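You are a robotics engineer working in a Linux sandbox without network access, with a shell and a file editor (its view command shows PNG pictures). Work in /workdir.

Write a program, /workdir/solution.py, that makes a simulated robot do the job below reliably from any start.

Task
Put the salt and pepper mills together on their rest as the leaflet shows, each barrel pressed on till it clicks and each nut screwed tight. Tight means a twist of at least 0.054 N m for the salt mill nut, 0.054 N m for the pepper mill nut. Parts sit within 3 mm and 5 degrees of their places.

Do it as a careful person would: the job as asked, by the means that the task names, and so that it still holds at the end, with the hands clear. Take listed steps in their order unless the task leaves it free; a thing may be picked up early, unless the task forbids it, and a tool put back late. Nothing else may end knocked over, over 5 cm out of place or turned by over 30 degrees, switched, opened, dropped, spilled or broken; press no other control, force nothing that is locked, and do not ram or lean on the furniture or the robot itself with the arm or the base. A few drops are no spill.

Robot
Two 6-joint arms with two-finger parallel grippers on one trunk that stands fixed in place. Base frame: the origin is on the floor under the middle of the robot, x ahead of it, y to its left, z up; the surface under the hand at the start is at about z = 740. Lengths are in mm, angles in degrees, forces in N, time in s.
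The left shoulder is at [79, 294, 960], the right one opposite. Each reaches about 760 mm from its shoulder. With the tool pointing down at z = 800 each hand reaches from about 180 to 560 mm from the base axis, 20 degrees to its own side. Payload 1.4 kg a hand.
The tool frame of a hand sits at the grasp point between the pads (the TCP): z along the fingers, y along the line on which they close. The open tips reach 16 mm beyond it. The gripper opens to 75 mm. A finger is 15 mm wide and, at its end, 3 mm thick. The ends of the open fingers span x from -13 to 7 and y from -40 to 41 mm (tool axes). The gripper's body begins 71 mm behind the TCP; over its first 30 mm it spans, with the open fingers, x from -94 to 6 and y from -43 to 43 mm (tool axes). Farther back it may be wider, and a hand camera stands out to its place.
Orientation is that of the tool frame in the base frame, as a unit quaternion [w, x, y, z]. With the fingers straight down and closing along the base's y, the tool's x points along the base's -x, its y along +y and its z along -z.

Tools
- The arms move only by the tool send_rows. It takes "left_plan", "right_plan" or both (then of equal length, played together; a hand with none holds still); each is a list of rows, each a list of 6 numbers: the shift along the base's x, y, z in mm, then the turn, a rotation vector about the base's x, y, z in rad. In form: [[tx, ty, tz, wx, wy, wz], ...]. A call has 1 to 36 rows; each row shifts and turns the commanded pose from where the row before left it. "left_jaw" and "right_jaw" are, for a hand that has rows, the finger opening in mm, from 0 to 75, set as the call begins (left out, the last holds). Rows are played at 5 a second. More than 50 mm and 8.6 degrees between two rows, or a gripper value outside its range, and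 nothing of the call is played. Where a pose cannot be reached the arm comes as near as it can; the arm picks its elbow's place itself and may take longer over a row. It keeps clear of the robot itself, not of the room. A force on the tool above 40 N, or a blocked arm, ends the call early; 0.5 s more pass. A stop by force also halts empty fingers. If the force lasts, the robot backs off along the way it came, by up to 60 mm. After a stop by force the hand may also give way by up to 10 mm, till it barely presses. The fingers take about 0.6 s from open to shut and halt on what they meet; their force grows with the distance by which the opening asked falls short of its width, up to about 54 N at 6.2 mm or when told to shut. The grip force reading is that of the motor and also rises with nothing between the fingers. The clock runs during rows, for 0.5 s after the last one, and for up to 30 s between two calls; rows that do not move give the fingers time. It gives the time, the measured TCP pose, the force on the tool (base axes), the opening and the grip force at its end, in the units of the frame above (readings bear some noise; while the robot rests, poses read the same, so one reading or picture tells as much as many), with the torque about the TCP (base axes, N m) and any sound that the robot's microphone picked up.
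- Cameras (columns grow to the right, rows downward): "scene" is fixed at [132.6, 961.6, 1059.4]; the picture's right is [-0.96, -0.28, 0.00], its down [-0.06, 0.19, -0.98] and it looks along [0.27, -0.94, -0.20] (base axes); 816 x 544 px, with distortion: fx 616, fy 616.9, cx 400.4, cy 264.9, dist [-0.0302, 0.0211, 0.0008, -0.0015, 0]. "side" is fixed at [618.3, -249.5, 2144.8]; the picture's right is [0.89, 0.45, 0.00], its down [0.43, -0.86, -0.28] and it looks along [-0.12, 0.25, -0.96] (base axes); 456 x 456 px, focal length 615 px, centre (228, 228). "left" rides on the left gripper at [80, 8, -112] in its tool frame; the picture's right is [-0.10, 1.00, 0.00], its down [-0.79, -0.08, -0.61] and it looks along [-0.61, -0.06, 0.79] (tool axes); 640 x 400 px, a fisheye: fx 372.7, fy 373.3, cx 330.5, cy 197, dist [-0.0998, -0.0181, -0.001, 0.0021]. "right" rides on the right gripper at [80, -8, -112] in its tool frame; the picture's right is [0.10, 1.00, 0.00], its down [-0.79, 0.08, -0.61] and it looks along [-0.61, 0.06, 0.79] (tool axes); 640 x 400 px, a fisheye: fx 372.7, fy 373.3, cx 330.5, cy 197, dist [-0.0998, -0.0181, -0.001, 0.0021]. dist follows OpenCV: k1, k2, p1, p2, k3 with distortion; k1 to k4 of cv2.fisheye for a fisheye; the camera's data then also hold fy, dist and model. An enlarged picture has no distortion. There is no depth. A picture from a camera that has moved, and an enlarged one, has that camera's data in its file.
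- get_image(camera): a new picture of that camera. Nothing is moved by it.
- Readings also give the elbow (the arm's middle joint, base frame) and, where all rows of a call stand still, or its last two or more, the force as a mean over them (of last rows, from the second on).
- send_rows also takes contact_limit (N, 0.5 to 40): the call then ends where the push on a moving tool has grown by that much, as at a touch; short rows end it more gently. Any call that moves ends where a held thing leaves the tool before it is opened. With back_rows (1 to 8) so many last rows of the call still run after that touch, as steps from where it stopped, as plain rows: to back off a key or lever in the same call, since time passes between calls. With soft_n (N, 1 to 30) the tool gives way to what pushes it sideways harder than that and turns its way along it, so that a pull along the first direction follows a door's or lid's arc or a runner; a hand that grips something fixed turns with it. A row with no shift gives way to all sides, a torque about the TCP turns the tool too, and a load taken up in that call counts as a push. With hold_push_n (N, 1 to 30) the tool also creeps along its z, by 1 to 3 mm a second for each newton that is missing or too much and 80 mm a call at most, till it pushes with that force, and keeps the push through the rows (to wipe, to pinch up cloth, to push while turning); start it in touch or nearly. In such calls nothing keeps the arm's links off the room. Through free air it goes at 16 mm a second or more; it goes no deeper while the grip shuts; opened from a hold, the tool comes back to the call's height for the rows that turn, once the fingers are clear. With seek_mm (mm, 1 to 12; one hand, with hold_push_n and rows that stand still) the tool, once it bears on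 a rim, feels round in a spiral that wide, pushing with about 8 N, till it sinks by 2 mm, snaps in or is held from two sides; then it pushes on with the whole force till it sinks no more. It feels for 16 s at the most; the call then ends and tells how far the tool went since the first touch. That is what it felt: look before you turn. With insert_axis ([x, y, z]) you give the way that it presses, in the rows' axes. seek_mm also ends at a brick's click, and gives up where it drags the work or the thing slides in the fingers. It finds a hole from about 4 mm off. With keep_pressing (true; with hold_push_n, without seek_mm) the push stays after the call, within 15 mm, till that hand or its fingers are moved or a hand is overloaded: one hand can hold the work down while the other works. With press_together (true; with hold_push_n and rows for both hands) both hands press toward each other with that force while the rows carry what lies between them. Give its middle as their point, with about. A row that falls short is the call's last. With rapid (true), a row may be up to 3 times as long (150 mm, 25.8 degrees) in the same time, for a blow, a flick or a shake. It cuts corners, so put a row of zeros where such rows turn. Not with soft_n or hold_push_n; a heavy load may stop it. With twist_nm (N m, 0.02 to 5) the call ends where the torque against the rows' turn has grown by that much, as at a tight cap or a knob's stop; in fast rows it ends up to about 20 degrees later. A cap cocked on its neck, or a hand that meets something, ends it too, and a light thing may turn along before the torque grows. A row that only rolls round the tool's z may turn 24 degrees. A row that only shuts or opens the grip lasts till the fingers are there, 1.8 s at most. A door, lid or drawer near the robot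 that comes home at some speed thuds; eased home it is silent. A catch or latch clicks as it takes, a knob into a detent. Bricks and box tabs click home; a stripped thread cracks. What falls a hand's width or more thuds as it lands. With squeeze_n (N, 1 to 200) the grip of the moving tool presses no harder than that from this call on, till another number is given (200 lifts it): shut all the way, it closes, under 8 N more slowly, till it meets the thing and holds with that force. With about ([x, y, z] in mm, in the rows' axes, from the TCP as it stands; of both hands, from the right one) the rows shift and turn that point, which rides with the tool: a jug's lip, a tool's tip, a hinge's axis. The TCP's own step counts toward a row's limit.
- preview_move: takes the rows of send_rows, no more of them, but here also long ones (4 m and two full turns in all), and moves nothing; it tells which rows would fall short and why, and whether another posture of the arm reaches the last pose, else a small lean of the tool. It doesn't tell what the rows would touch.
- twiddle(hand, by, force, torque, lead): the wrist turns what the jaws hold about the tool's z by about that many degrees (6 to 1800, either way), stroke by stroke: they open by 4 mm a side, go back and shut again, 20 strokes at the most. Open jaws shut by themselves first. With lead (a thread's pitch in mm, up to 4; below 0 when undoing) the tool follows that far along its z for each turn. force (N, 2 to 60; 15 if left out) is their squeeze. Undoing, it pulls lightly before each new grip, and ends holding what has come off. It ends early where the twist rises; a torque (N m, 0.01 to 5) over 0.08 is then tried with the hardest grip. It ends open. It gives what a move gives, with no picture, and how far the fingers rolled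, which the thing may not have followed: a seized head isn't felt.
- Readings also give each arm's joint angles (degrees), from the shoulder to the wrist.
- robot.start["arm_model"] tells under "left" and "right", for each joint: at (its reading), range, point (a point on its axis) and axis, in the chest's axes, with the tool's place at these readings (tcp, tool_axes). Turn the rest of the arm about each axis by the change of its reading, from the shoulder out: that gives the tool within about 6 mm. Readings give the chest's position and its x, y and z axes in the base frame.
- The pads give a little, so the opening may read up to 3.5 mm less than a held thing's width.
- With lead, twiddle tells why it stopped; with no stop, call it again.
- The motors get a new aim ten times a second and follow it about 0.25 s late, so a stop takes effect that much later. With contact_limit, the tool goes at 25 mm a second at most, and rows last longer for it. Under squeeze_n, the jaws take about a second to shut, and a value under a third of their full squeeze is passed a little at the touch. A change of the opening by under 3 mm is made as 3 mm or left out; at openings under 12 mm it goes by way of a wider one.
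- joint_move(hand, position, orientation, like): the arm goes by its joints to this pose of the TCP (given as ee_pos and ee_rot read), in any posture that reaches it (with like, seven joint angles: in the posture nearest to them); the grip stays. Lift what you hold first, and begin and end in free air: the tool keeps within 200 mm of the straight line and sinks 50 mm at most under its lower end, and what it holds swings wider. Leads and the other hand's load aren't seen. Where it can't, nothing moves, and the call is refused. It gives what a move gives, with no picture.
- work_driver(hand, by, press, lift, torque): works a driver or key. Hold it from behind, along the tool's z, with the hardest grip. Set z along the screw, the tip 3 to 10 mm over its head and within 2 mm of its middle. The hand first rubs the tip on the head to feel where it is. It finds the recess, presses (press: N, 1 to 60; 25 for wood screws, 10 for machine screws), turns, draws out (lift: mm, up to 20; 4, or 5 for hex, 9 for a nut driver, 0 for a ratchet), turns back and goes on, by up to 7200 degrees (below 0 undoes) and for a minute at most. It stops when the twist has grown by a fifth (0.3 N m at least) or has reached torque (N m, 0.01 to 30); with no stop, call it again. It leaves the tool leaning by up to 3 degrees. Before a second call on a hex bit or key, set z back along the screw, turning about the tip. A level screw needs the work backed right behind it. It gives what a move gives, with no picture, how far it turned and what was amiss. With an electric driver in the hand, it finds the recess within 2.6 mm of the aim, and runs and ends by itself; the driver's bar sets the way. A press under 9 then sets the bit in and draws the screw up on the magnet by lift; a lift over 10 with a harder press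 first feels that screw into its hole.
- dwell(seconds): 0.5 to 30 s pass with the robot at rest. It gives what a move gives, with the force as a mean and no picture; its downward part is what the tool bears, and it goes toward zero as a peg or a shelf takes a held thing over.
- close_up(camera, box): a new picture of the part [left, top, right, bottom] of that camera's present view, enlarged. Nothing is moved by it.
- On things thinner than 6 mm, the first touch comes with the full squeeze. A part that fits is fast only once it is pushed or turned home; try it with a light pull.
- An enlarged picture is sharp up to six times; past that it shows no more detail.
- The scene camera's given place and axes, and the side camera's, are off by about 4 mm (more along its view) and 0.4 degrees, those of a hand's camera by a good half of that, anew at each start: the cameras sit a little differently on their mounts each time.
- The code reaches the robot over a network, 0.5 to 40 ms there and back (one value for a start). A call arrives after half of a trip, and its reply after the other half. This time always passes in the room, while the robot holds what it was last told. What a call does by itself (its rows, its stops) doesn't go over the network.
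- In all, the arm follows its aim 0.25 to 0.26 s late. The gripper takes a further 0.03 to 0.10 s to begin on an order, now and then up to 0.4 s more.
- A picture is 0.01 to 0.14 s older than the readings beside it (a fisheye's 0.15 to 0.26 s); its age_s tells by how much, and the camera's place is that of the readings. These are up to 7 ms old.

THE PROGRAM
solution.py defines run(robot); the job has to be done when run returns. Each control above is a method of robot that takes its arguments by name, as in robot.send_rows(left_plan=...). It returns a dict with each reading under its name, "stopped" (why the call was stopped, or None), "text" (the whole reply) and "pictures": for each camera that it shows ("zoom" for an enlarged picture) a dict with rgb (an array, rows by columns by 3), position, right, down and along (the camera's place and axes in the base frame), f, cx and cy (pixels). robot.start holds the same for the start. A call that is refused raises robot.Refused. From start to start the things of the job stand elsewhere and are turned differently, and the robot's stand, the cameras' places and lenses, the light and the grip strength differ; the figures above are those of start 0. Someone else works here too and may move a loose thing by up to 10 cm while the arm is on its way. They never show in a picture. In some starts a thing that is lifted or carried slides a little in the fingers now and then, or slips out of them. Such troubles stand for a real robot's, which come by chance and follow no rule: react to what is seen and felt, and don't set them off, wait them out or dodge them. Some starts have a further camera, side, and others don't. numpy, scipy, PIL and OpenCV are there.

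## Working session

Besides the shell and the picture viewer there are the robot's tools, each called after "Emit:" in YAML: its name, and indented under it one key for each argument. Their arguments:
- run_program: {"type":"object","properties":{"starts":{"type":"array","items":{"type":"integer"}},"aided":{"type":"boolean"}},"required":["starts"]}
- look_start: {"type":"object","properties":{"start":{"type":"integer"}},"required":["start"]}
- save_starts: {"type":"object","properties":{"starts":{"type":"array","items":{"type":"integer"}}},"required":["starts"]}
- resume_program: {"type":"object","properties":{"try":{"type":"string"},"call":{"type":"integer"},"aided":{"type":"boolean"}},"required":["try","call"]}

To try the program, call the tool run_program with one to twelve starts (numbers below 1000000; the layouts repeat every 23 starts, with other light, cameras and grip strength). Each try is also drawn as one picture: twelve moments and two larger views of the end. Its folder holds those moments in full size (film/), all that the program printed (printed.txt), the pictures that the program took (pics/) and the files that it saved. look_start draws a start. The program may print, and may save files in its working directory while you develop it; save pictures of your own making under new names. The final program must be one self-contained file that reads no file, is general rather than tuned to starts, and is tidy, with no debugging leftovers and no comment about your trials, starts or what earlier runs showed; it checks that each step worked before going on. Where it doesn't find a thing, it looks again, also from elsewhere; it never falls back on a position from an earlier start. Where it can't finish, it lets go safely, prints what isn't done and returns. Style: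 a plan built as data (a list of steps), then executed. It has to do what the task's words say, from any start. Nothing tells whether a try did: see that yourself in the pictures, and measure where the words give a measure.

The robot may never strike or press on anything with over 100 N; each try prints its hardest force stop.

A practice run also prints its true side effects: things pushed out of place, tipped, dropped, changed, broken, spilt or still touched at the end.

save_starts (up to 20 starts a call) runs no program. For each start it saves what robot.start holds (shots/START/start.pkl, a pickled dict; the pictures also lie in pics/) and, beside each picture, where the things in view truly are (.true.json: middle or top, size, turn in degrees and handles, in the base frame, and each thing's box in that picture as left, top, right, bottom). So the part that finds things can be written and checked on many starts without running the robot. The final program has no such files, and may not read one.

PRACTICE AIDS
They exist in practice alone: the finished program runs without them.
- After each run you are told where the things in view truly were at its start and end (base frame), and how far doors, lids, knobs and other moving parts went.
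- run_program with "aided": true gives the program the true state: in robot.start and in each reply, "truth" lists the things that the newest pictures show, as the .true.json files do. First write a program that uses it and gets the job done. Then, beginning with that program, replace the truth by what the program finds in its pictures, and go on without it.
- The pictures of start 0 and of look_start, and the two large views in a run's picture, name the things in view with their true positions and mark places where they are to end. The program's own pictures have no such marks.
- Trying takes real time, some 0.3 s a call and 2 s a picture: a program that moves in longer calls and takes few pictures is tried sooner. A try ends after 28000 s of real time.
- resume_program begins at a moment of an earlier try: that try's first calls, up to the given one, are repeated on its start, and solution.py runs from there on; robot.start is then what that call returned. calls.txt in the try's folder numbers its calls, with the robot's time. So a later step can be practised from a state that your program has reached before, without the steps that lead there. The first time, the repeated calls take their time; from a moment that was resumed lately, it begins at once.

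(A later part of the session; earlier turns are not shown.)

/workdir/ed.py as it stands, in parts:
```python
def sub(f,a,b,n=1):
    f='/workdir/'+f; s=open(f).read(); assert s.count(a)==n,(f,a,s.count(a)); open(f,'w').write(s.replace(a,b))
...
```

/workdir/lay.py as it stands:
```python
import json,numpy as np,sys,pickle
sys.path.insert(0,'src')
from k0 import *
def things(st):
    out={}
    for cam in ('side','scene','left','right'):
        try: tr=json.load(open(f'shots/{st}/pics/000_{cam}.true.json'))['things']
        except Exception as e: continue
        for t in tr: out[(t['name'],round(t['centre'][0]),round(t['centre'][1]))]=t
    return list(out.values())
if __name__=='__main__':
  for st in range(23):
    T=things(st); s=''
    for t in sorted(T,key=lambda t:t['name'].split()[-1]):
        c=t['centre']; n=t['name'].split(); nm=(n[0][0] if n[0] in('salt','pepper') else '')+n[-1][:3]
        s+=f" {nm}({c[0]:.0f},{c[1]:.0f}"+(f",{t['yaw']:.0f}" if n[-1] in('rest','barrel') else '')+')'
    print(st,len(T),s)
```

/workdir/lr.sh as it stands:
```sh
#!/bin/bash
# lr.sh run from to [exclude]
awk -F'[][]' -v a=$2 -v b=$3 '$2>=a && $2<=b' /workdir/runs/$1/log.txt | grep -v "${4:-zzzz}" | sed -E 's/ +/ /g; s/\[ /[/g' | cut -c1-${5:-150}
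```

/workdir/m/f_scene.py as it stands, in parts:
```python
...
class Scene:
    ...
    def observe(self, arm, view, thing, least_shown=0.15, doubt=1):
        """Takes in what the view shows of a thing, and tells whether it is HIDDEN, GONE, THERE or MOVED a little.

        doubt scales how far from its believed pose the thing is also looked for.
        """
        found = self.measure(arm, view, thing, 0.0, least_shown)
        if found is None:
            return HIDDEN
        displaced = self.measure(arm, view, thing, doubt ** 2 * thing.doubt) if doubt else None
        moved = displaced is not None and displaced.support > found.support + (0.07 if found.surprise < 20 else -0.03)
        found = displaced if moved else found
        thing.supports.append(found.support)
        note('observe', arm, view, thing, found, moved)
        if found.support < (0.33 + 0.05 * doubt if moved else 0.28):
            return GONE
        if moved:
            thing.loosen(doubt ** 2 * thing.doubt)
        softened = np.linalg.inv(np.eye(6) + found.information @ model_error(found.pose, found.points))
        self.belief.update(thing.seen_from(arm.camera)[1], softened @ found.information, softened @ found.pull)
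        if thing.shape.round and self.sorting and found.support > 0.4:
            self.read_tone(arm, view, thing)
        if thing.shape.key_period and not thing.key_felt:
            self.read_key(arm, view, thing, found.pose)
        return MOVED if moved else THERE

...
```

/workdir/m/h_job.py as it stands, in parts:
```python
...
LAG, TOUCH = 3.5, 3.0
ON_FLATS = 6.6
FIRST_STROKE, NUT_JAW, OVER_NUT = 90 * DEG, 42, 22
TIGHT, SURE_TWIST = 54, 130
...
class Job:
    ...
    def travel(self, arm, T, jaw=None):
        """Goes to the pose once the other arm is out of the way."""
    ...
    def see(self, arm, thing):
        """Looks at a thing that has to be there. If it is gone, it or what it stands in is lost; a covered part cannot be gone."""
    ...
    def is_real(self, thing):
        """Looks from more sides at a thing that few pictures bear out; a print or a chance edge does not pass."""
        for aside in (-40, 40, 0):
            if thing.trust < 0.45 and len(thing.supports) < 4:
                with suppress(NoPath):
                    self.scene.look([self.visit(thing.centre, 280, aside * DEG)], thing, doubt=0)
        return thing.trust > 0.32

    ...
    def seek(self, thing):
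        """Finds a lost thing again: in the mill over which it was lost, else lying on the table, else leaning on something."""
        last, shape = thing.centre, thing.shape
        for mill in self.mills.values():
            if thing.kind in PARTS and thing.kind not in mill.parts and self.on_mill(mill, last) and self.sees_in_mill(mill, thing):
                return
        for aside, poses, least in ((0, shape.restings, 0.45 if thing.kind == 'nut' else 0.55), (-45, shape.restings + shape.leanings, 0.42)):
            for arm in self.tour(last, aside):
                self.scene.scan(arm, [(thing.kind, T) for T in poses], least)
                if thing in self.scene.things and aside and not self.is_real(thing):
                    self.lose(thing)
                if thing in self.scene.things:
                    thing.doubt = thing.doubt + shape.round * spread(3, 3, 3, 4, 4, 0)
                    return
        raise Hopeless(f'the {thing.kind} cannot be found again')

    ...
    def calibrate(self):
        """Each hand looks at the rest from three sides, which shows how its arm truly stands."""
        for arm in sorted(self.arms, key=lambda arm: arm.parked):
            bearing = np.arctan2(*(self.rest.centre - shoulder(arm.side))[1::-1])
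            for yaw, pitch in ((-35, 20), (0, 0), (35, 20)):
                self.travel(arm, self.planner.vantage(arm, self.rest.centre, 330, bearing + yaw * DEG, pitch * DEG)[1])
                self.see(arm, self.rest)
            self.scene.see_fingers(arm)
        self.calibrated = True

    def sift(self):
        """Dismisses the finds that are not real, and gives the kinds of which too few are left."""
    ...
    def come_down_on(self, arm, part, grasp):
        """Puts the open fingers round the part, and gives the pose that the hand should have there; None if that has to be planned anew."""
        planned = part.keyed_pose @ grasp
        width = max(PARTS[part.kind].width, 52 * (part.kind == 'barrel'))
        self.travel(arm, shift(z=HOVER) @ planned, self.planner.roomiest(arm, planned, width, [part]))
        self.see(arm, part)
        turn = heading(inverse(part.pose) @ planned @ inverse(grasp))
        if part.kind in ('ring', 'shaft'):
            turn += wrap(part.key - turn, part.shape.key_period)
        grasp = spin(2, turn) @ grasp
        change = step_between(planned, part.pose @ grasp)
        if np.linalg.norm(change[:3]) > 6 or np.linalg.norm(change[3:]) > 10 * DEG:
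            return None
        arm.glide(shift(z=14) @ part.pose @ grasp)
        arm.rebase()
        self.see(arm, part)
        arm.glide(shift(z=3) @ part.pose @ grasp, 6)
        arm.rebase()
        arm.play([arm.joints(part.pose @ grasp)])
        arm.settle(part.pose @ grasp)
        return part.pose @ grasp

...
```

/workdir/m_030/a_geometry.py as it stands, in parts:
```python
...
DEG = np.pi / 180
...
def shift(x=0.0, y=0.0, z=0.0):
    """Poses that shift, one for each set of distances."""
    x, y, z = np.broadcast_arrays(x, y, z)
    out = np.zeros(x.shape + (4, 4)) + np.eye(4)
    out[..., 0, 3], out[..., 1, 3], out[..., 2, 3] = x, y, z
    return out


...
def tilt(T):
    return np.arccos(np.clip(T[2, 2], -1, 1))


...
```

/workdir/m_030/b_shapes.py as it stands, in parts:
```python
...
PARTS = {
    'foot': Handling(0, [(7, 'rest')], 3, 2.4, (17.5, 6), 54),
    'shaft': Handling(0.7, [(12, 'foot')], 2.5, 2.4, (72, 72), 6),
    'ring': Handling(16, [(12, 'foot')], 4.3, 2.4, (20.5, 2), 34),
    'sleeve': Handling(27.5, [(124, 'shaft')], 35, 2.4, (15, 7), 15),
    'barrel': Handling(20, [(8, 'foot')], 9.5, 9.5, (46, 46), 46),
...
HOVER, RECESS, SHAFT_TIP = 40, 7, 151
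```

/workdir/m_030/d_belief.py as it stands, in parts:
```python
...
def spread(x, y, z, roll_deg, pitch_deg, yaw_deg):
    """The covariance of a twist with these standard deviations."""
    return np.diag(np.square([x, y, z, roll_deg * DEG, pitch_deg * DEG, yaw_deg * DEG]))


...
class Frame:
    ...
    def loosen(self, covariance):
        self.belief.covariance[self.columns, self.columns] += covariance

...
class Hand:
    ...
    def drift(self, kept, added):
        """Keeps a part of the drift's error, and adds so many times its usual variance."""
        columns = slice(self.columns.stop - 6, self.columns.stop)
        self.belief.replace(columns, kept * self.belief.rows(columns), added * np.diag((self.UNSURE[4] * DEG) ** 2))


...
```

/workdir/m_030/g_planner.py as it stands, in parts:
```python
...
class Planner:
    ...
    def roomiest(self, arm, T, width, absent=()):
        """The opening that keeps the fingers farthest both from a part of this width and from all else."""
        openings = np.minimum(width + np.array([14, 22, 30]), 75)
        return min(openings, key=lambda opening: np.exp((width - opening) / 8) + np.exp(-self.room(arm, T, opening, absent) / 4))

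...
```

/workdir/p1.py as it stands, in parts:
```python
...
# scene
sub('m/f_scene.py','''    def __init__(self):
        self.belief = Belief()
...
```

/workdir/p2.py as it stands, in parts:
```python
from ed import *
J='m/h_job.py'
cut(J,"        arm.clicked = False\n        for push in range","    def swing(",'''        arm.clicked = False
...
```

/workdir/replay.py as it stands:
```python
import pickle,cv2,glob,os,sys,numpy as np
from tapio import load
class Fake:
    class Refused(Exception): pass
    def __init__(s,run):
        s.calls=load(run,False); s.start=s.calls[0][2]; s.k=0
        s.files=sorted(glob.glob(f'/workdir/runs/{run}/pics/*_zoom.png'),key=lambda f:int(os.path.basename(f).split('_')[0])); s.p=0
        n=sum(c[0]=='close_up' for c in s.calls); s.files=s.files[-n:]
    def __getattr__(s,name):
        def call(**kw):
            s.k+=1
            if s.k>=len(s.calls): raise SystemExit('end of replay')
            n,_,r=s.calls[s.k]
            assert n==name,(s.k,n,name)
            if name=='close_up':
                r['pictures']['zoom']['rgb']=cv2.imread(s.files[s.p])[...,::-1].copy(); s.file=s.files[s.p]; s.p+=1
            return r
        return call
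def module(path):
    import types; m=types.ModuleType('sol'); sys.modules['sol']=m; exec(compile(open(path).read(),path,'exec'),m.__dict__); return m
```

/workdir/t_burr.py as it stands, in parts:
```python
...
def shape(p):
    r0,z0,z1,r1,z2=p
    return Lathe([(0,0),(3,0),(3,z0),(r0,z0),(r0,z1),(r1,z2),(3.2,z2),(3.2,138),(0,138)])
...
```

```bash
cd /workdir && ./lr.sh 030_start119 405 432 "key " 130; echo; ./lr.sh 030_start123 905 975 "key " 120; echo;  ./lr.sh 030_start124 945 1000 "key " 120
```

```text
[406] v161 l see rest 0.83 s7 n142 d[2. -0.4 -0.4 -0.2 0. ] 
[406] v161 l see sleeve 0.87 s1 n116 d[-0.2 0.4 0.3 -0.4 -0.1] 
[406] v162 r see sleeve 0.89 s0 n38 d[-0.8 -0.5 -0.8 0.3 -0.3] 
[406] v163 l see shaft 0.69 s7 n232 d[0.1 0.8 2.3 -0.9 0.3] MOVED
[406] v164 r see shaft 0.62 s8 n119 d[3.1 -0.6 -2.1 -0.3 -0.3] 
[406] line_up miss [-1.2 2.7 7.7] turn [-0. 0.1 0.2]
[409] v165 l see rest 0.88 s19 n139 d[-0.8 0.5 -1.7 -0. 0.3] 
[409] v165 l see sleeve 0.89 s0 n119 d[-0.2 0.1 0.2 -0.4 0.1] 
[409] v166 r see sleeve 0.93 s0 n33 d[-1.5 0.1 -0.7 0.7 0. ] MOVED
[409] v167 l see sleeve 0.82 s28 n117 d[0.4 -0.8 1.2 -0.4 -0.2] 
[409] v167 l see shaft 0.63 s10 n243 d[-0.2 0.5 0.4 0. -0.1] 
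[409] v168 r see shaft 0.64 s5 n159 d[1. 0.1 -0.5 -0.3 -0. ] 
[409] line_up miss [0.5 1.4 -1.2] turn [1.4 1.1 0.1]
[410] lower 139.3 p0 miss [-0.2 1.5 -5.4] F [2.4 -1.1 0.5]
[411] lower 130.0 p0 miss [0.5 -0.4 -3.1] F [-1.8 1. -0.6]
[412] lower 125.4 p0 miss [-0.4 0.1 -3.5] F [0.9 -0.6 0.3]
[413] lower 120.3 p0 miss [0.2 -0.1 -2.2] F [0.2 -1.3 0.3]
[414] lower 116.6 p0 miss [0. 0. -2.1] F [1.5 -1.4 -0.2]
[415] lower 113.0 p0 miss [-0.2 0.1 -2.2] F [1.3 -0.2 1. ]
[416] lower 109.3 p0 miss [-0.1 0.1 -1.6] F [2.1 -0.5 0.6]
[417] !! send_rows stopped in row 7 (left hand): the force on the tool changed by as much as was asked; the commanded pose now lie
[417] TROUBLE the left arm was stopped: stopped in row 7 (left hand): the force on the tool changed by as much as was asked; the c
[422] v169 l see sleeve 0.78 s11 n116 d[0. 0.2 0.1 1.7 0.9] 
[422] place 1.5399158046023858 True [487.5 -27.1 815.4]
[424] WATCH cost 2.5 dist 350 from vertical 53 own 59 apart 88
[427] v170 l see rest 0.87 s3 n125 d[0.9 -0.4 -0.5 -0.2 0. ] 
[427] v170 l see sleeve 0.82 s4 n116 d[0. 0.1 0.1 1. 0.4] 
[427] v171 r see sleeve 0.94 s1 n52 d[-1. -0.9 0.1 1. 0.4] 
[427] v172 l see shaft 0.55 s5 n226 d[-0.3 0.6 0.3 0.2 -0.1] 
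[427] v173 r see shaft 0.67 s7 n155 d[-0.1 -2.2 0.6 -0.1 -0.2] 
[427] line_up miss [2.7 3.3 8.1] turn [0.5 -0.2 0.2]
[430] v174 l see rest 0.86 s2 n131 d[0.7 -0. -0.1 -0.1 0. ] 
[430] v174 l see sleeve 0.86 s2 n117 d[0.1 -0.1 0. 0.5 0.1] 
[430] v175 r see sleeve 0.98 s1 n35 d[-0.2 0.2 0.2 1. 0.3] 
[430] v176 l see shaft 0.56 s5 n247 d[-0.3 0.9 0.6 0.2 0. ] 
[430] v177 r see shaft 0.68 s1 n212 d[-0.3 0.4 -0.1 0.2 0.2] 
[430] line_up miss [1.6 0.8 -4.6] turn [0.5 -0.1 0.1]
[431] lower 135.9 p0 miss [1.1 0.4 -0.7] F [3.5 -1.8 0.2]
[432] lower 130.9 p0 miss [0.5 0.4 -1.3] F [0.5 -1. 0.6]

[910] v276 l see nut 0.56 s1 n116 d[0.8 0.3 -0.6 0.3 -0.2] 
[910] v277 r see nut 0.63 s2 n53 d[-0.1 2.6 -1.3 0.4 0.9] 
[910] v278 l see head 0.78 s7 n136 d[-0.1 2.1 0.4 -0.2 0.1] 
[910] v279 r see head 0.80 s13 n68 d[0.6 -2. 0.7 3.8 0.7] MOVED
[910] v280 l see head 0.75 s13 n134 d[-0.7 3.1 -0.8 -1.5 0.2] 
[910] line_up miss [-5.2 0.4 7.8] turn [-0.2 -0.1 0.1]
[916] v281 l see nut 0.55 s1 n122 d[0.9 0.3 -0.6 0.3 -0.3] 
[916] v282 r see nut 0.62 s3 n39 d[-0.2 -1.6 0.4 0.3 0.7] 
[916] v283 l see head 0.77 s3 n136 d[-0.2 -0.2 -0.2 -0.7 0.4] 
[916] v284 r see head 0.83 s8 n75 d[0.5 -1.5 0.4 3.1 -0.1] MOVED
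[916] v285 l see head 0.69 s9 n132 d[-0.5 2.1 -0.7 -1.3 0. ] 
[916] line_up miss [-2.7 1.1 2.8] turn [-0. -0.2 0.1]
[922] v286 l see nut 0.55 s1 n129 d[0.9 0.2 -0.5 0.1 -0.5] 
[922] v287 r see nut 0.56 s1 n38 d[0.1 -1.3 0.2 0.2 0.7] 
[922] v288 l see head 0.79 s10 n135 d[-0.5 -0.3 0.1 -2.2 1.7] MOVED
[922] v289 r see head 0.84 s11 n83 d[0.5 -0.9 0.4 3.4 -1.4] MOVED
[922] v290 l see head 0.72 s9 n144 d[-0.4 1.7 -0.4 -1.5 -0. ] 
[922] line_up miss [-1. 0.4 0.6] turn [0.1 -0.2 0.1]
[923] lower 25.6 p0 miss [-0.4 -0.1 1.9] F [-0.7 -0.6 0.3]
[924] lower 20.6 p0 miss [0.9 0.3 3.3] F [0.2 -1.4 0.1]
[925] lower 15.6 p0 miss [0.8 0.4 2.6] F [2.8 -0.3 0.2]
[926] lower 10.6 p0 miss [-0.2 0.6 -0.5] F [1. -0.6 0.2]
[927] lower 8.1 p0 miss [1.4 -0. -0.3] F [2.4 -1.1 1.6]
[928] lower 5.6 p0 miss [1.6 -0.1 2. ] F [2.2 -0.4 2.6]
[929] lower 3.1 p0 miss [1.8 -0.5 4.2] F [1.4 -0.2 3.3]
[930] lower 3.9 p1 miss [0.9 0.3 3.3] F [0.5 -1.3 2.2]
[931] lower 3.7 p2 miss [0.9 -0.4 3.3] F [-3.2 1.5 1.3]
[932] lower 3.5 p3 miss [1. -0.3 3.2] F [-2.1 1.1 3.1]
[933] wiggle 6.6 -> 7.6 [1.9 -1.6 4.4]
[934] wiggle 6.6 -> 7.4 [-0.8 0.8 3.4]
[935] wiggle 6.6 -> 7.4 [1.6 -0.5 2.8]
[935] TROUBLE the nut is held up 7 mm above its seat
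[939] v291 l see nut 0.53 s1 n125 d[0.5 0.2 -0.4 0.3 -0.3] 
[939] place 0.22420183580677733 True [475.4 84.6 902. ]
[941] WATCH cost 4.6 dist 300 from vertical 77 own 50 apart 67
[947] v292 l see nut 0.56 s1 n122 d[0.5 0.1 -0.3 -0.1 -0.4] 
[947] v293 r see nut 0.66 s1 n55 d[0.4 1.2 -1.2 -0.3 0.4] 
[947] v294 l see head 0.84 s12 n138 d[0.3 0.3 0.6 -3.2 1.9] MOVED
[947] v295 r see head 0.67 s9 n65 d[-0. -2.4 0.6 3. -1.8] MOVED
[947] v296 l see head 0.81 s13 n136 d[0.3 2.1 -0.3 -2.2 0.5] 
[947] line_up miss [-5.6 -1.7 10. ] turn [0.3 -0.2 0. ]
[953] v297 l see nut 0.57 s0 n118 d[0.6 0.2 -0.4 0.1 -0.2] 
[953] v298 r see nut 0.65 s3 n36 d[0.6 1.8 -0.3 -0.5 0. ] 
[953] v299 l see head 0.81 s5 n134 d[0. -0.2 0.1 -1.1 0.1] 
[953] v300 r see head 0.77 s13 n86 d[0.1 -1.4 0.4 3.6 -1.7] MOVED
[953] v301 l see head 0.72 s15 n134 d[0.6 2.5 -0.7 -1.5 0. ] 
[953] line_up miss [-0.2 1. 3.6] turn [0.1 -0.5 0.1]
[954] lower 28.6 p0 miss [-0.1 1.3 0.1] F [-1.8 0.1 -0.3]
[955] lower 23.6 p0 miss [0.2 0.6 -0.7] F [-3.4 1.6 -2. ]
[956] lower 18.6 p0 miss [0.1 0.6 -1.4] F [1.6 -1.7 0. ]
[957] lower 13.2 p0 miss [-0.9 0.6 -5.5] F [1.8 -1.5 0.1]
[958] lower 6.1 p0 miss [0. 0.3 -0.8] F [1.5 -1.1 3.2]
[959] lower 3.6 p0 miss [0.1 0.4 1.5] F [1.9 -0.7 5.3]
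[960] lower 1.1 p0 miss [-0. 0.8 3.9] F [0.9 -1. 4.8]
[961] lower 1.6 p1 miss [-0.2 0.9 3.2] F [-0.6 0.2 2.1]
[962] lower 1.3 p2 miss [-0.1 0.7 3.6] F [1.6 -1.4 4.1]
[963] lower 1.4 p3 miss [-0.1 0.7 3.3] F [0.5 -0.1 5.4]
[963] met 4.72744477370577
[972] v302 l see rest 0.96 s2 n104 d[0.1 0.5 -0.6 -0.2 -0.1] 
[972] v303 r see nut 0.60 s15 n176 d[-0.6 2.3 0. -2.8 -1.7] 
[972] v304 l see nut 0.53 s14 n169 d[-0.7 2.2 0.7 -2.8 0.7] 
[972] SEATED salt nut [1.5 0.3 5.3] tilt 1.6 TRUE 
[972] ===== 20 screw down the salt mill's nut clock 1349 real 1937 cpu 147
[974] STROKE hold right pitch 46 turn pitch 30 angle 130 merit 11

[946] grip nut 19.2 off [3. 0.4 1. ] force [1.1 -0.8 0.3] pads on part [-0.9 0.7 9. ]
[949] v304 l see nut 0.56 s1 n127 d[-0.1 -0. -0.3 -0.3 -0.5] 
[949] place 1.434712804036369 True [511.8 151.1 901.8]
[950] WATCH cost 6.0 dist 350 from vertical 77 own 76 apart 58
[953] v305 l see nut 0.54 s1 n122 d[-0.1 0.2 -0. 0.6 0.5] 
[953] v306 r see nut 0.59 s1 n39 d[1.4 0.9 -1. -1.2 -1.2] 
[953] v307 l see head 0.73 s7 n70 d[-0.8 -0. 0.2 1.1 -2.5] MOVED
[953] v308 r see head 0.64 s3 n71 d[-0.4 -1.3 0.1 -0.1 1.1] 
[953] line_up miss [3.6 0.9 9.3] turn [-0.4 0. 0. ]
[956] v309 l see nut 0.51 s0 n135 d[0.1 0.2 -0. 0.5 -0. ] 
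[956] v310 r see nut 0.63 s5 n40 d[-0.4 -2. 1. -0.3 -2. ] 
[956] v311 l see head 0.74 s6 n92 d[-0.2 -0.3 0.3 1.2 -2.2] MOVED
[956] v312 r see head 0.65 s9 n85 d[0.8 0.4 -0.1 0.1 1.1] 
[956] line_up miss [1.4 1.5 1.6] turn [-0.2 0.2 0. ]
[957] lower 26.6 p0 miss [-1.1 0.4 -0. ] F [0. -1. 0.2]
[958] lower 21.6 p0 miss [0.4 -0.5 0. ] F [-0.6 0.2 -0.3]
[959] lower 16.6 p0 miss [0.5 0.2 -0.2] F [-0.2 -0.8 1.6]
[960] lower 14.1 p0 miss [-0.5 0.6 -2. ] F [-2.4 1.7 0.1]
[961] lower 10.7 p0 miss [-0.2 -1.2 0.5] F [1.5 -0.7 -0.2]
[962] lower 10.7 p0 miss [-0.3 -1.1 0.1] F [-0.5 0. 0.2]
[963] lower 10.7 p0 miss [-0.2 -0.9 -0.3] F [0. 0.3 0.5]
[964] lower 8.2 p0 miss [-0.8 -0.8 0. ] F [-1.5 0.4 -0.4]
[965] lower 5.7 p0 miss [-0. -1.5 1.3] F [-0.5 0.3 1.4]
[966] lower 3.2 p0 miss [0.9 -1.6 4. ] F [-0.2 0.1 1.9]
[967] lower 3.7 p1 miss [1.5 -1. 2.9] F [-1.2 0.2 3. ]
[968] lower 3.1 p2 miss [1.9 -1.3 3.2] F [-2.4 1.9 4.6]
[969] lower 2.8 p3 miss [1.9 -0.8 3.6] F [0.9 -1.1 5.5]
[970] wiggle 6.4 -> 6.7 [-1.1 0.4 2.7]
[971] wiggle 6.4 -> 6.9 [-1. 0.3 3.5]
[972] wiggle 6.4 -> 6.7 [0.5 -1.3 2.1]
[972] TROUBLE the nut is held up 7 mm above its seat
[977] v313 l see nut 0.50 s12 n130 d[0.9 0.4 -0.2 0.9 -2.1] 
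[977] place 1.3988009759789368 True [511.9 151.1 901.7]
[979] WATCH cost 7.4 dist 350 from vertical 69 own 76 apart 57
[983] v314 l see nut 0.51 s10 n136 d[1.2 0.4 -0.4 -0.5 -0.6] 
[983] v315 r see nut 0.36 s2 n42 d[1. 2.2 -2. -1. -2.3] 
[983] v316 l see head 0.70 s6 n83 d[-0.1 1.1 0.9 0.1 -0.6] 
[983] v317 r see head 0.82 s8 n79 d[-1.4 0.7 0.4 1.3 2.2] MOVED
[983] v318 l see head 0.64 s3 n79 d[0.1 0.6 -0.6 -0.1 -0.7] 
[983] line_up miss [-0.3 -2.5 9.2] turn [-0.5 -0.4 -0.1]
[987] v319 l see nut 0.49 s5 n132 d[0.9 0.3 -0.2 0.3 -1.3] 
[987] v320 r see nut 0.58 s7 n32 d[-0.5 3.8 -0.8 0.2 -2.6] 
[987] v321 l see head 0.65 s8 n94 d[-0.3 0.5 -0.3 -0. -0.6] 
[987] v322 r see head 0.75 s4 n99 d[-0. -0.6 0.3 0.2 0.7] 
[987] line_up miss [-0.7 -1.8 0.4] turn [-0.1 -0.3 -0.2]
[988] lower 25.4 p0 miss [-0.6 -0.5 -1.8] F [0.4 0. 0.5]
[989] lower 19.6 p0 miss [-0.6 -0.9 -0.7] F [0.5 -0.3 0.5]
[990] lower 14.6 p0 miss [0.2 0.1 0.6] F [-1.8 0.9 -0.7]
[991] lower 12.1 p0 miss [0.3 -0.4 1.2] F [-1.7 0.5 0.6]
[992] lower 9.6 p0 miss [0.1 0. 1.4] F [-0.4 0.2 0.5]
[993] lower 7.1 p0 miss [0.6 1.1 1.5] F [-0.7 0.4 -0.2]
[994] lower 7.1 p0 miss [0.6 1.1 1. ] F [0.4 0.5 0. ]
[995] lower 4.6 p0 miss [0.1 1. 0.3] F [-0.5 0. 1.3]
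[996] lower 2.1 p0 miss [1.1 0.7 3. ] F [-0.5 -0.1 1.7]
[997] lower -0.4 p0 miss [1.6 0.6 5.3] F [-0.1 0. 2.8]
[998] lower 1.4 p1 miss [1.5 0.6 3.3] F [-0.4 0.4 1.9]
[999] lower 1.2 p2 miss [1. 1. 2.9] F [-1.9 1.5 2.1]
[1000] lower 0.6 p3 miss [1. 0.6 3.4] F [0.8 -0.9 5.2]
[1000] met 4.02260737102381
```

```bash
cd /workdir && cat ed.py && cat build.py && cat > /tmp/e5.py <<'E'
from ed import *
sub('m/f_scene.py', """        if moved:
            thing.loosen(doubt ** 2 * thing.doubt)
""", """        if moved:
            thing.loosen(doubt ** 2 * thing.doubt)
            arm.hand.drift(1, 40 * (thing.kind == 'rest'))
""")
sub('m/f_scene.py', """        doubt scales how far from its believed pose the thing is also looked for.
""", """        doubt scales how far from its believed pose the thing is also looked for. Where the rest seems to have moved,
        it may as well be the arm that is off.
""")
sub('m/h_job.py', """        width = max(PARTS[part.kind].width, 52 * (part.kind == 'barrel'))
        self.travel(arm, shift(z=HOVER) @ planned, self.planner.roomiest(arm, planned, width, [part]))
""", """        jaw = self.planner.roomiest(arm, planned, max(PARTS[part.kind].width, 52 * (part.kind == 'barrel')), [part])
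        self.travel(arm, shift(z=HOVER) @ planned, WITHIN_FLANGE if part.kind == 'collar' and tilt(part.pose) < 25 * DEG else jaw)
""")
sub('m/h_job.py', "ON_FLATS = 6.6\n", "ON_FLATS, WITHIN_FLANGE = 6.6, 36\n")
sub('m/h_job.py', """            self.see(arm, self.rest)
        if part.kind in ('ring', 'barrel'):
""", """            self.see(arm, self.rest)
        if part.kind == 'nut':
            mill.parts['head'].doubt = spread(0.8, 0.8, 0.8, 0.25, 0.25, 0)
        if part.kind in ('ring', 'barrel'):
""")
sub('m/h_job.py', """        for aside, poses, least in ((0, shape.restings, 0.45 if thing.kind == 'nut' else 0.55), (-45, shape.restings + shape.leanings, 0.42)):
""", """        faint = thing.kind in ('nut', 'shaft')
        for aside, poses, least in ((0, shape.restings, 0.45 if faint else 0.55), (-45, shape.restings + shape.leanings, 0.42)):
""")
sub('m/h_job.py', """                if thing in self.scene.things and aside and not self.is_real(thing):
""", """                if thing in self.scene.things and not self.is_real(thing):
""")
E
python3 - < /tmp/e5.py && python3 build.py x5.py 9000 && cat mock.py | head -80
```

```text
def sub(f,a,b,n=1):
    f='/workdir/'+f; s=open(f).read(); assert s.count(a)==n,(f,a,s.count(a)); open(f,'w').write(s.replace(a,b))
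def cut(f,a,b,new):
    "replace from the start of a up to the start of b"
    f='/workdir/'+f; s=open(f).read(); assert s.count(a)==1,(f,a,s.count(a)); i=s.index(a); j=s.index(b,i+1) if b else len(s); open(f,'w').write(s[:i]+new+s[j:])
import sys,glob,re
# usage: build.py final | build.py driver.py LAST [run step]
src=''
for f in sorted(glob.glob('/workdir/m/[a-z]_*.py')):
    src+=re.sub(r'^from [a-z]_\w+ import \*\n','',open(f).read(),flags=re.M)
if sys.argv[1]=='final':
    src=re.sub(r'^ *note\(.*\)\n','',src,flags=re.M)
else:
    R=(sys.argv[3],int(sys.argv[4])) if len(sys.argv)>3 else None
    src+='\n'+open('/workdir/dev.py').read()+f'\nLAST={sys.argv[2]}\nRESUME={R!r}\n'+open('/workdir/'+sys.argv[1]).read()
    if R:
        import pickle; print('resume at call',pickle.load(open(f'/workdir/runs/{R[0]}/ck_{R[1]}.pkl','rb')))
open('/workdir/solution.py','w').write(src); compile(src,'solution.py','exec'); print(len(src.split('\n')),'lines')
2758 lines
# kinematic dry run of the plan on the true layouts: no pictures, no contacts
import sys,os,pickle,time,numpy as np
from replay import module
from lay import things
m=module(os.environ.get('SOL','/workdir/solution.py'))
from scipy.spatial.transform import Rotation
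class Mock:
    class Refused(Exception): pass
    def __init__(s,st):
        s.start=pickle.load(open(f'/workdir/shots/{st}/start.pkl','rb')); s.r=dict(s.start,stopped=None,text='heard: snap',pictures={}); s.rows=0; s.calls=0
        s.T={side:m.forward(side,m.joint_readings(side,s.start)) for side in m.SIDES}; s.width=20
    def send_rows(s,**kw):
        s.calls+=1
        for side in m.SIDES:
            if f'{side}_plan' not in kw: continue
            k=3 if kw.get('rapid') else 1
            for row in kw[f'{side}_plan']:
                s.rows+=1
                if np.linalg.norm(row[:3])>50*k or np.linalg.norm(row[3:])>.15*k: raise s.Refused(str(row))
                s.T[side]=m.pose(s.T[side][:3,3]+row[:3],Rotation.from_rotvec(row[3:]).as_matrix()@s.T[side][:3,:3])
            T=s.T[side]; q,room=m.joints_for(side,T)
            s.r=dict(s.r); s.r[f'{side}_joint angles']=np.insert(np.degrees(q),2,0); s.r[f'{side}_ee_pos']=T[:3,3]; s.r[f'{side}_ee_rot']=np.roll(Rotation.from_matrix(T[:3,:3]).as_quat(),1)
            if f'{side}_jaw' in kw: s.r[f'{side}_opening']=kw[f'{side}_jaw'] or (51 if getattr(s,'wide',0)==side and kw['squeeze_n']==32 else s.width)
            if f'{side}_jaw' in kw: s.r[f'{side}_moment']=[0,0,0.2*(kw[f'{side}_jaw']==0)]
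        return s.r
def setup(st,quiet=True):
    robot=Mock(st); job=m.Job(robot); sc=job.scene; T=things(st); rng=np.random.default_rng(st)
    sc.look=lambda arm,*t,**k:[m.THERE]*len(t)
    for t in T:
        kind=t['name'].split()[-1]
        if kind not in m.SHAPES: continue
        c=t['centre']; P=m.shift(c[0],c[1],740)@m.spin(2,np.radians(t['yaw']))@m.SHAPES[kind].restings[kind=='barrel']
        if kind=='shaft': P=m.shift(c[0],c[1],753)
        x=sc.add(kind,None,P,m.lying(m.SHAPES[kind],P,1,1),m.lying(m.SHAPES[kind],P,8,6)); x.tones=[(float('salt' in t['name']),1)]
    a,b=[x.pose[:3,3] for x in sc.of_kind('shaft')]
    h=sc.add('holder',None,m.shift(*((a+b)/2-[0,0,13]))@m.spin(2,np.arctan2(*(a-b)[1::-1])),m.spread(1,1,1,1,1,1),m.spread(1,1,1,1,1,1))
    for x in sc.of_kind('shaft'): x.hang_on(h)
    for kind in m.PARTS:
        while len(sc.of_kind(kind))<2:
            p=np.r_[rng.uniform(300,650),rng.uniform(-350,350),740]
            if np.linalg.norm(m.skins(sc.things)[:,:2]-p[:2],axis=1).min()>50:
                x=sc.add(kind,None,m.shift(*p)@m.SHAPES[kind].restings[kind=='barrel'],m.spread(1,1,1,1,1,1),m.spread(1,1,1,1,1,1)); x.tones=[(0.5,1)]
    sc.busy[:]=0; job.planner.take_stock(); sc.sorting=False
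    g=m.Job.grip
    def grip(arm,part,T): robot.width=m.PARTS[part.kind].width-1; return g(job,arm,part,T)
    job.grip=grip; job.leave=lambda arm,mill,h:m.Job.leave(job,arm,mill,4.5 if arm.held.kind=='nut' else h)
    return robot,job
if __name__=='__main__':
    for st in map(int,sys.argv[1].split(',')):
        robot,job=setup(st); out=[]; t0=time.time()
        def note(tag,*a):
            if tag=='plan': out.append(f'{a[0].kind[:3]}:{a[1].side[0]}{m.PITCHES[tuple(a[2])]/m.DEG:.0f}/{a[4]:.0f}')
            if tag=='place' and not a[1]: out.append('STOP')
            if tag=='stroke': c=a[0]; out.append(f'[hold {c[0].side[0]}{np.degrees(np.arccos(-c[1][2,2])):.0f} turn {np.degrees(np.arccos(-c[3][2,2])):.0f} {c[4]/m.DEG:.0f} m{a[1]:.0f}]')
            if tag=='watch':
                idle,cost,T,point,arm=a; s1=point-(T@idle.camera.local)[:3,3]; s2=point-arm.camera.pose[:3,3]; out.append(f'w{cost:.0f},{np.degrees(np.arccos(m.unit(s1)@m.unit(s2))):.0f}')
            if tag=='step' and 'press' in a[1].words: robot.width=50
            if tag=='step' and ('screw' in a[1].words or 'tighten' in a[1].words): robot.width=19
            if tag=='stroke' and a[0][4]<1.1 and not m.STATE.get('x'): robot.wide=a[0][0].side
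            if tag=='turned':
                for mill in job.mills.values():
                    if 'nut' in mill.parts and not mill.snug: mill.parts['nut'].local[2,3]-=1
            if tag=='seated': robot.wide=None
            if tag=='TROUBLE':
                out.append(f'<<{a[0]}>>')
                if len(sys.argv)>2: import traceback; traceback.print_exc()
        m.note=note; m.experiment=lambda *a:None
        r=job.work(m.PLAN[3:])
        if r: out.append('FAIL '+r)
        print(st,f'{time.time()-t0:.0f}s {robot.calls}c',' '.join(out),flush=True)
```

```bash
cd /workdir && export OMP_NUM_THREADS=1 && cat > /tmp/t.py <<'E'
import sys,resource,runpy,tracemalloc
sys.argv=['mock.py','7']
runpy.run_path('mock.py',run_name='__main__')
print('peak MB',resource.getrusage(resource.RUSAGE_SELF).ru_maxrss/1024)
E
python3 - < /tmp/t.py; free -m; cat dev.py | head -120; cat x5.py
```

```text
7 49s 703c foo:r24/0 w0,85 foo:l30/0 w0,88 sha:r36/1 w1,78 sha:r42/2 w1,84 rin:l-30/12 STOP rin:r-24/4 w3,69 rin:l54/6 w2,84 sle:l42/1 w2,107 sle:r36/1 w2,85 bar:l51/2 w1,75 bar:r72/5 w1,92 col:l24/0 w2,81 col:r24/0 w2,81 hea:l24/1 w2,89 hea:r24/1 w2,82 nut:l30/2 w3,76 [hold r46 turn 36 120 m9] [hold l84 turn 36 50 m-0] nut:l42/4 w3,72 [hold l46 turn 30 130 m10] [hold l90 turn 18 30 m-1]
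peak MB 215.44140625
               total        used        free      shared  buff/cache   available
Mem:            3984         415        3416          13         423        3569
Swap:              0           0           0
# ---- development harness (never part of the final program)
import pickle, time, sys, io, os, traceback
np.set_printoptions(precision=1,suppress=True,linewidth=220)
T0=time.time(); LOG=None; STATE=dict(view=None,n=0,im=None,tap=None)
def log(*a):
    global LOG
    if LOG is None: LOG=open('log.txt','w')
    t=STATE['tap']; print(f"[{t.n if t else 0}]",*a,file=LOG,flush=True)
class Tap:
    def __init__(s,robot,n=0):
        s.robot=robot; s.start=robot.start; s.Refused=robot.Refused; s.f=open('tap.pkl','wb'); s.n=n; s.t={}; STATE['tap']=s; s.clock=0
        s.put('start',{},robot.start)
    def put(s,name,kw,r):
        r=dict(r); r['pictures']={k:dict(v,rgb=None) for k,v in r.get('pictures',{}).items()}
        pickle.dump((name,kw,r),s.f); s.f.flush()
    def __getattr__(s,name):
        def call(**kw):
            t=time.time(); r=getattr(s.robot,name)(**kw); s.n+=1; a=s.t.setdefault(name,[0,0]); a[0]+=1; a[1]+=round(time.time()-t,1)
            s.put(name,kw,r); s.clock=r.get('clock',s.clock)
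            if r.get('truth'): STATE['truth']=r['truth']
            extra=[l for l in r['text'].split('\n') if re.search('sound|click|thud|crack|leant|reach|slid|left the|heard',l)]
            if r['stopped'] or (extra and name!='preview_move'): log('!!',name,r['stopped'],' | '.join(extra)[:300])
            return r
        return call
def canvas(view):
    if STATE['view'] is not view:
        STATE['view']=view; STATE['n']+=1; STATE['im']=(255*(view.rgb[...,::-1]/255.)**.7).astype(np.uint8).copy(); STATE['row']=0
    return STATE['im']
def draw(view,T,points,col,text=None):
    im=canvas(view)
    for u in view.project(carry(T,points)): im[max(0,min(639,int(u[1]+.5))):int(u[1]+2.5),max(0,int(u[0]+.5)):int(u[0]+2.5)]=col
    if text: STATE['row']+=1; cv2.putText(im,text,(4,640-20*STATE['row']+10),0,.65,(0,255,255),2)
    os.makedirs('v',exist_ok=True); cv2.imwrite(f"v/{STATE['n']:03d}.jpg",im,[cv2.IMWRITE_JPEG_QUALITY,85])
def tw(x): return np.r_[x[:3],np.degrees(x[3:])]
def truth(near,radius=45):
    t=STATE.get('truth') or []
    if isinstance(t,dict): t=t.get('things',[])
    return ' '.join(f"{x['name'].split()[-1]}({x['centre'][0]},{x['centre'][1]},{x['centre'][2]} y{x['yaw']} t{x['tilt']})" for x in t if 'centre' in x and np.hypot(*(np.array(x['centre'][:2])-near[:2]))<radius)
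def note(tag,*a):
    if tag=='TROUBLE': STATE['troubles']=STATE.get('troubles',0)+1
    if tag=='observe':
        arm,view,thing,F,moved=a; d=step_between(thing.pose,arm.camera.pose@F.pose)
        draw(view,F.pose,F.points,(0,255,0) if F.support>.3 else (0,0,255),f'{thing.kind} {F.support:.2f}')
        log(f"v{STATE['n']} {arm.side[0]} see {thing.kind} {F.support:.2f} s{F.surprise:.0f} n{len(F.points)} d{tw(d)[:5]}",'MOVED' if moved else '')
    elif tag=='key':
        view,thing,T,votes=a; draw(view,T,thing.shape.key_edges(inverse(T)[:3,3],thing.key).points,(255,0,255))
        v=np.roll(votes,-votes.argmax()); log(f"    key {thing.key/DEG:.1f} now {votes.argmax()*.5:.1f} peak {votes.max():.0f} next {v[16:-16].max():.0f} world {heading(thing.keyed_pose)/DEG:.1f}")
    elif tag=='inspect':
        hint,best,close=a; canvas(close); draw(close,np.eye(4),np.zeros((0,3)),0,f'hint {hint.kind} {hint.support:.2f}')
        log(f"v{STATE['n']} inspect {hint.kind} {hint.support:.2f} at {hint.pose[:2,3]} ->",[(b.kind,round(float(b.support),2),round(float(b.evidence),1)) for b in best[:3]])
    elif tag=='things':
        for t in sorted(a[0].scene.things,key=lambda t:t.kind): log('THING',t.kind,t.centre,f'key {heading(t.keyed_pose)/DEG:.0f} sup',np.round(t.supports,2).tolist(),f'tone {t.tone:.2f}',np.round(t.tones,2).tolist())
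        for arm in a[0].arms: log(arm.side,*(arm.hand.errors/Hand.UNITS)[:2],arm.camera.local[:3,3])
        cv2.imwrite('busy.png',cv2.resize(np.clip(a[0].scene.busy.reshape(66,-1)*2500,0,255).astype(np.uint8)[::-1,::-1],None,fx=5,fy=5,interpolation=0))
    elif tag=='plan':
        part,arm,g,c1,c=a; log(f'PLAN {part.kind} at {part.centre} {arm.side} pitch {PITCHES[tuple(g)]/DEG:.0f} bearing {BEARINGS[tuple(g)]/DEG:.0f} pick {c1:.1f} total {c:.1f}')
    elif tag=='grip':
        arm,part,off=a; log('grip',part.kind,arm.opening,'off',off,'REGRIP'*bool(np.linalg.norm(off[::2])>4+part.misses),'force',arm.wrench[:3],'pads on part',carry(inverse(part.pose)@arm.hand.pose,GRIP_POINT[None])[0])
    elif tag=='lower':
        arm,h,T,push=a; log(f'  lower {h:.1f} p{push:.0f} miss',arm.miss(T,arm.held.local[:3,3]),'F',arm.wrench[:3])
    elif tag=='line_up':
        arm,T,part=a; log('line_up miss',arm.miss(T,part.local[:3,3]),'turn',tw(step_between(T,arm.hand.pose))[3:])
    elif tag=='wiggle': log('  wiggle',f'{a[1]:.1f} -> {a[2]:.1f}',a[0].wrench[:3])
    elif tag=='stroke': c=a[0]; log(f'STROKE hold {c[0].side} pitch {np.degrees(np.arccos(-c[1][2,2])):.0f} turn pitch {np.degrees(np.arccos(-c[3][2,2])):.0f} angle {c[4]/DEG:.0f} merit {a[1]:.0f}')
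    elif tag=='watch':
        idle,cost,T,point,arm=a; s1=point-(T@idle.camera.local)[:3,3]; s2=point-arm.camera.pose[:3,3]
        log(f'WATCH cost {cost:.1f} dist {np.linalg.norm(s1):.0f} from vertical {np.degrees(np.arccos(-unit(s1)[2])):.0f} own {np.degrees(np.arccos(-unit(s2)[2])):.0f} apart {np.degrees(np.arccos(unit(s1)@unit(s2))):.0f}')
    elif tag=='step':
        job,step,tries=a; k=PLAN.index(step)
        if not tries: checkpoint(job,k)
        if not tries or STATE.get('k')!=k: log('=====',k,step.words,f'clock {STATE["tap"].clock:.0f} real {time.time()-T0:.0f} cpu {time.process_time():.0f}')
        STATE['k']=k
        if time.time()-T0>STATE.get('limit',1e9): raise Hopeless('time is up')
    elif tag=='met': log('met',a[1])
    elif tag=='seated':
        job,mill,part=a; log('SEATED',mill.name,part.kind,tw(to_twist(inverse(job.seat_pose(mill,part.kind))@part.pose))[:3],f'tilt {tilt(part.pose)/DEG:.1f}','TRUE',truth(part.centre))
    else: log(tag,*a)
class Pk(pickle.Pickler):
    def persistent_id(s,o):
        if isinstance(o,Tap): return ('tap',)
        if o is STATE['tap'].Refused: return ('refused',)
        if o is Trouble: return ('cls','Trouble')
        if isinstance(o,type) and globals().get(o.__name__) is o and o.__name__ in ('Job','Mill','Scene','Belief','Thing','Frame','Hand','Arm','Planner','Place'): return ('cls',o.__name__)
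        if isinstance(o,(Hull,Lathe)): return ('shape',[k for k,v in SHAPES.items() if v is o][0])
class Un(pickle.Unpickler):
    def persistent_load(s,p): return STATE['tap'].Refused if p[0]=='refused' else STATE['tap'] if p[0]=='tap' else globals()[p[1]] if p[0]=='cls' else SHAPES[p[1]]
def checkpoint(job,name):
    for arm in job.arms: arm.reply=dict(arm.reply,pictures={})
    with open(f'ck_{name}.pkl','wb') as f: pickle.dump(STATE['tap'].n,f); Pk(f).dump(job)
def restore(robot,path):
    f=open(path,'rb'); n=pickle.load(f); Tap(robot,n); job=Un(f).load()
    for t in job.scene.things+job.scene.lost: t.__dict__.setdefault('misses',0)
    return job
def run(robot):
    STATE['limit']=LAST
    if RESUME: job=restore(robot,f'/workdir/runs/{RESUME[0]}/ck_{RESUME[1]}.pkl')
    else: job=Job(Tap(robot))
    try:
        reason=job.work(PLAN)
        log('END',reason); print('FAIL' if reason else 'DONE',STATE['k'],reason)
        if reason: STATE['limit']=1e9; job.scene.lost.clear(); job.work(PLAN[-1:])
    except Exception as e:
        log(traceback.format_exc()[-1200:]); print('CRASH',STATE['k'],repr(e))
    print(f'real {time.time()-T0:.0f}',STATE['tap'].n,'calls; troubles',STATE.get('troubles',0))
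```

```bash
cd /workdir && rm -rf m_031 && cp -r m m_031 && python3 build.py x5.py 9000
```

```text
2758 lines
```

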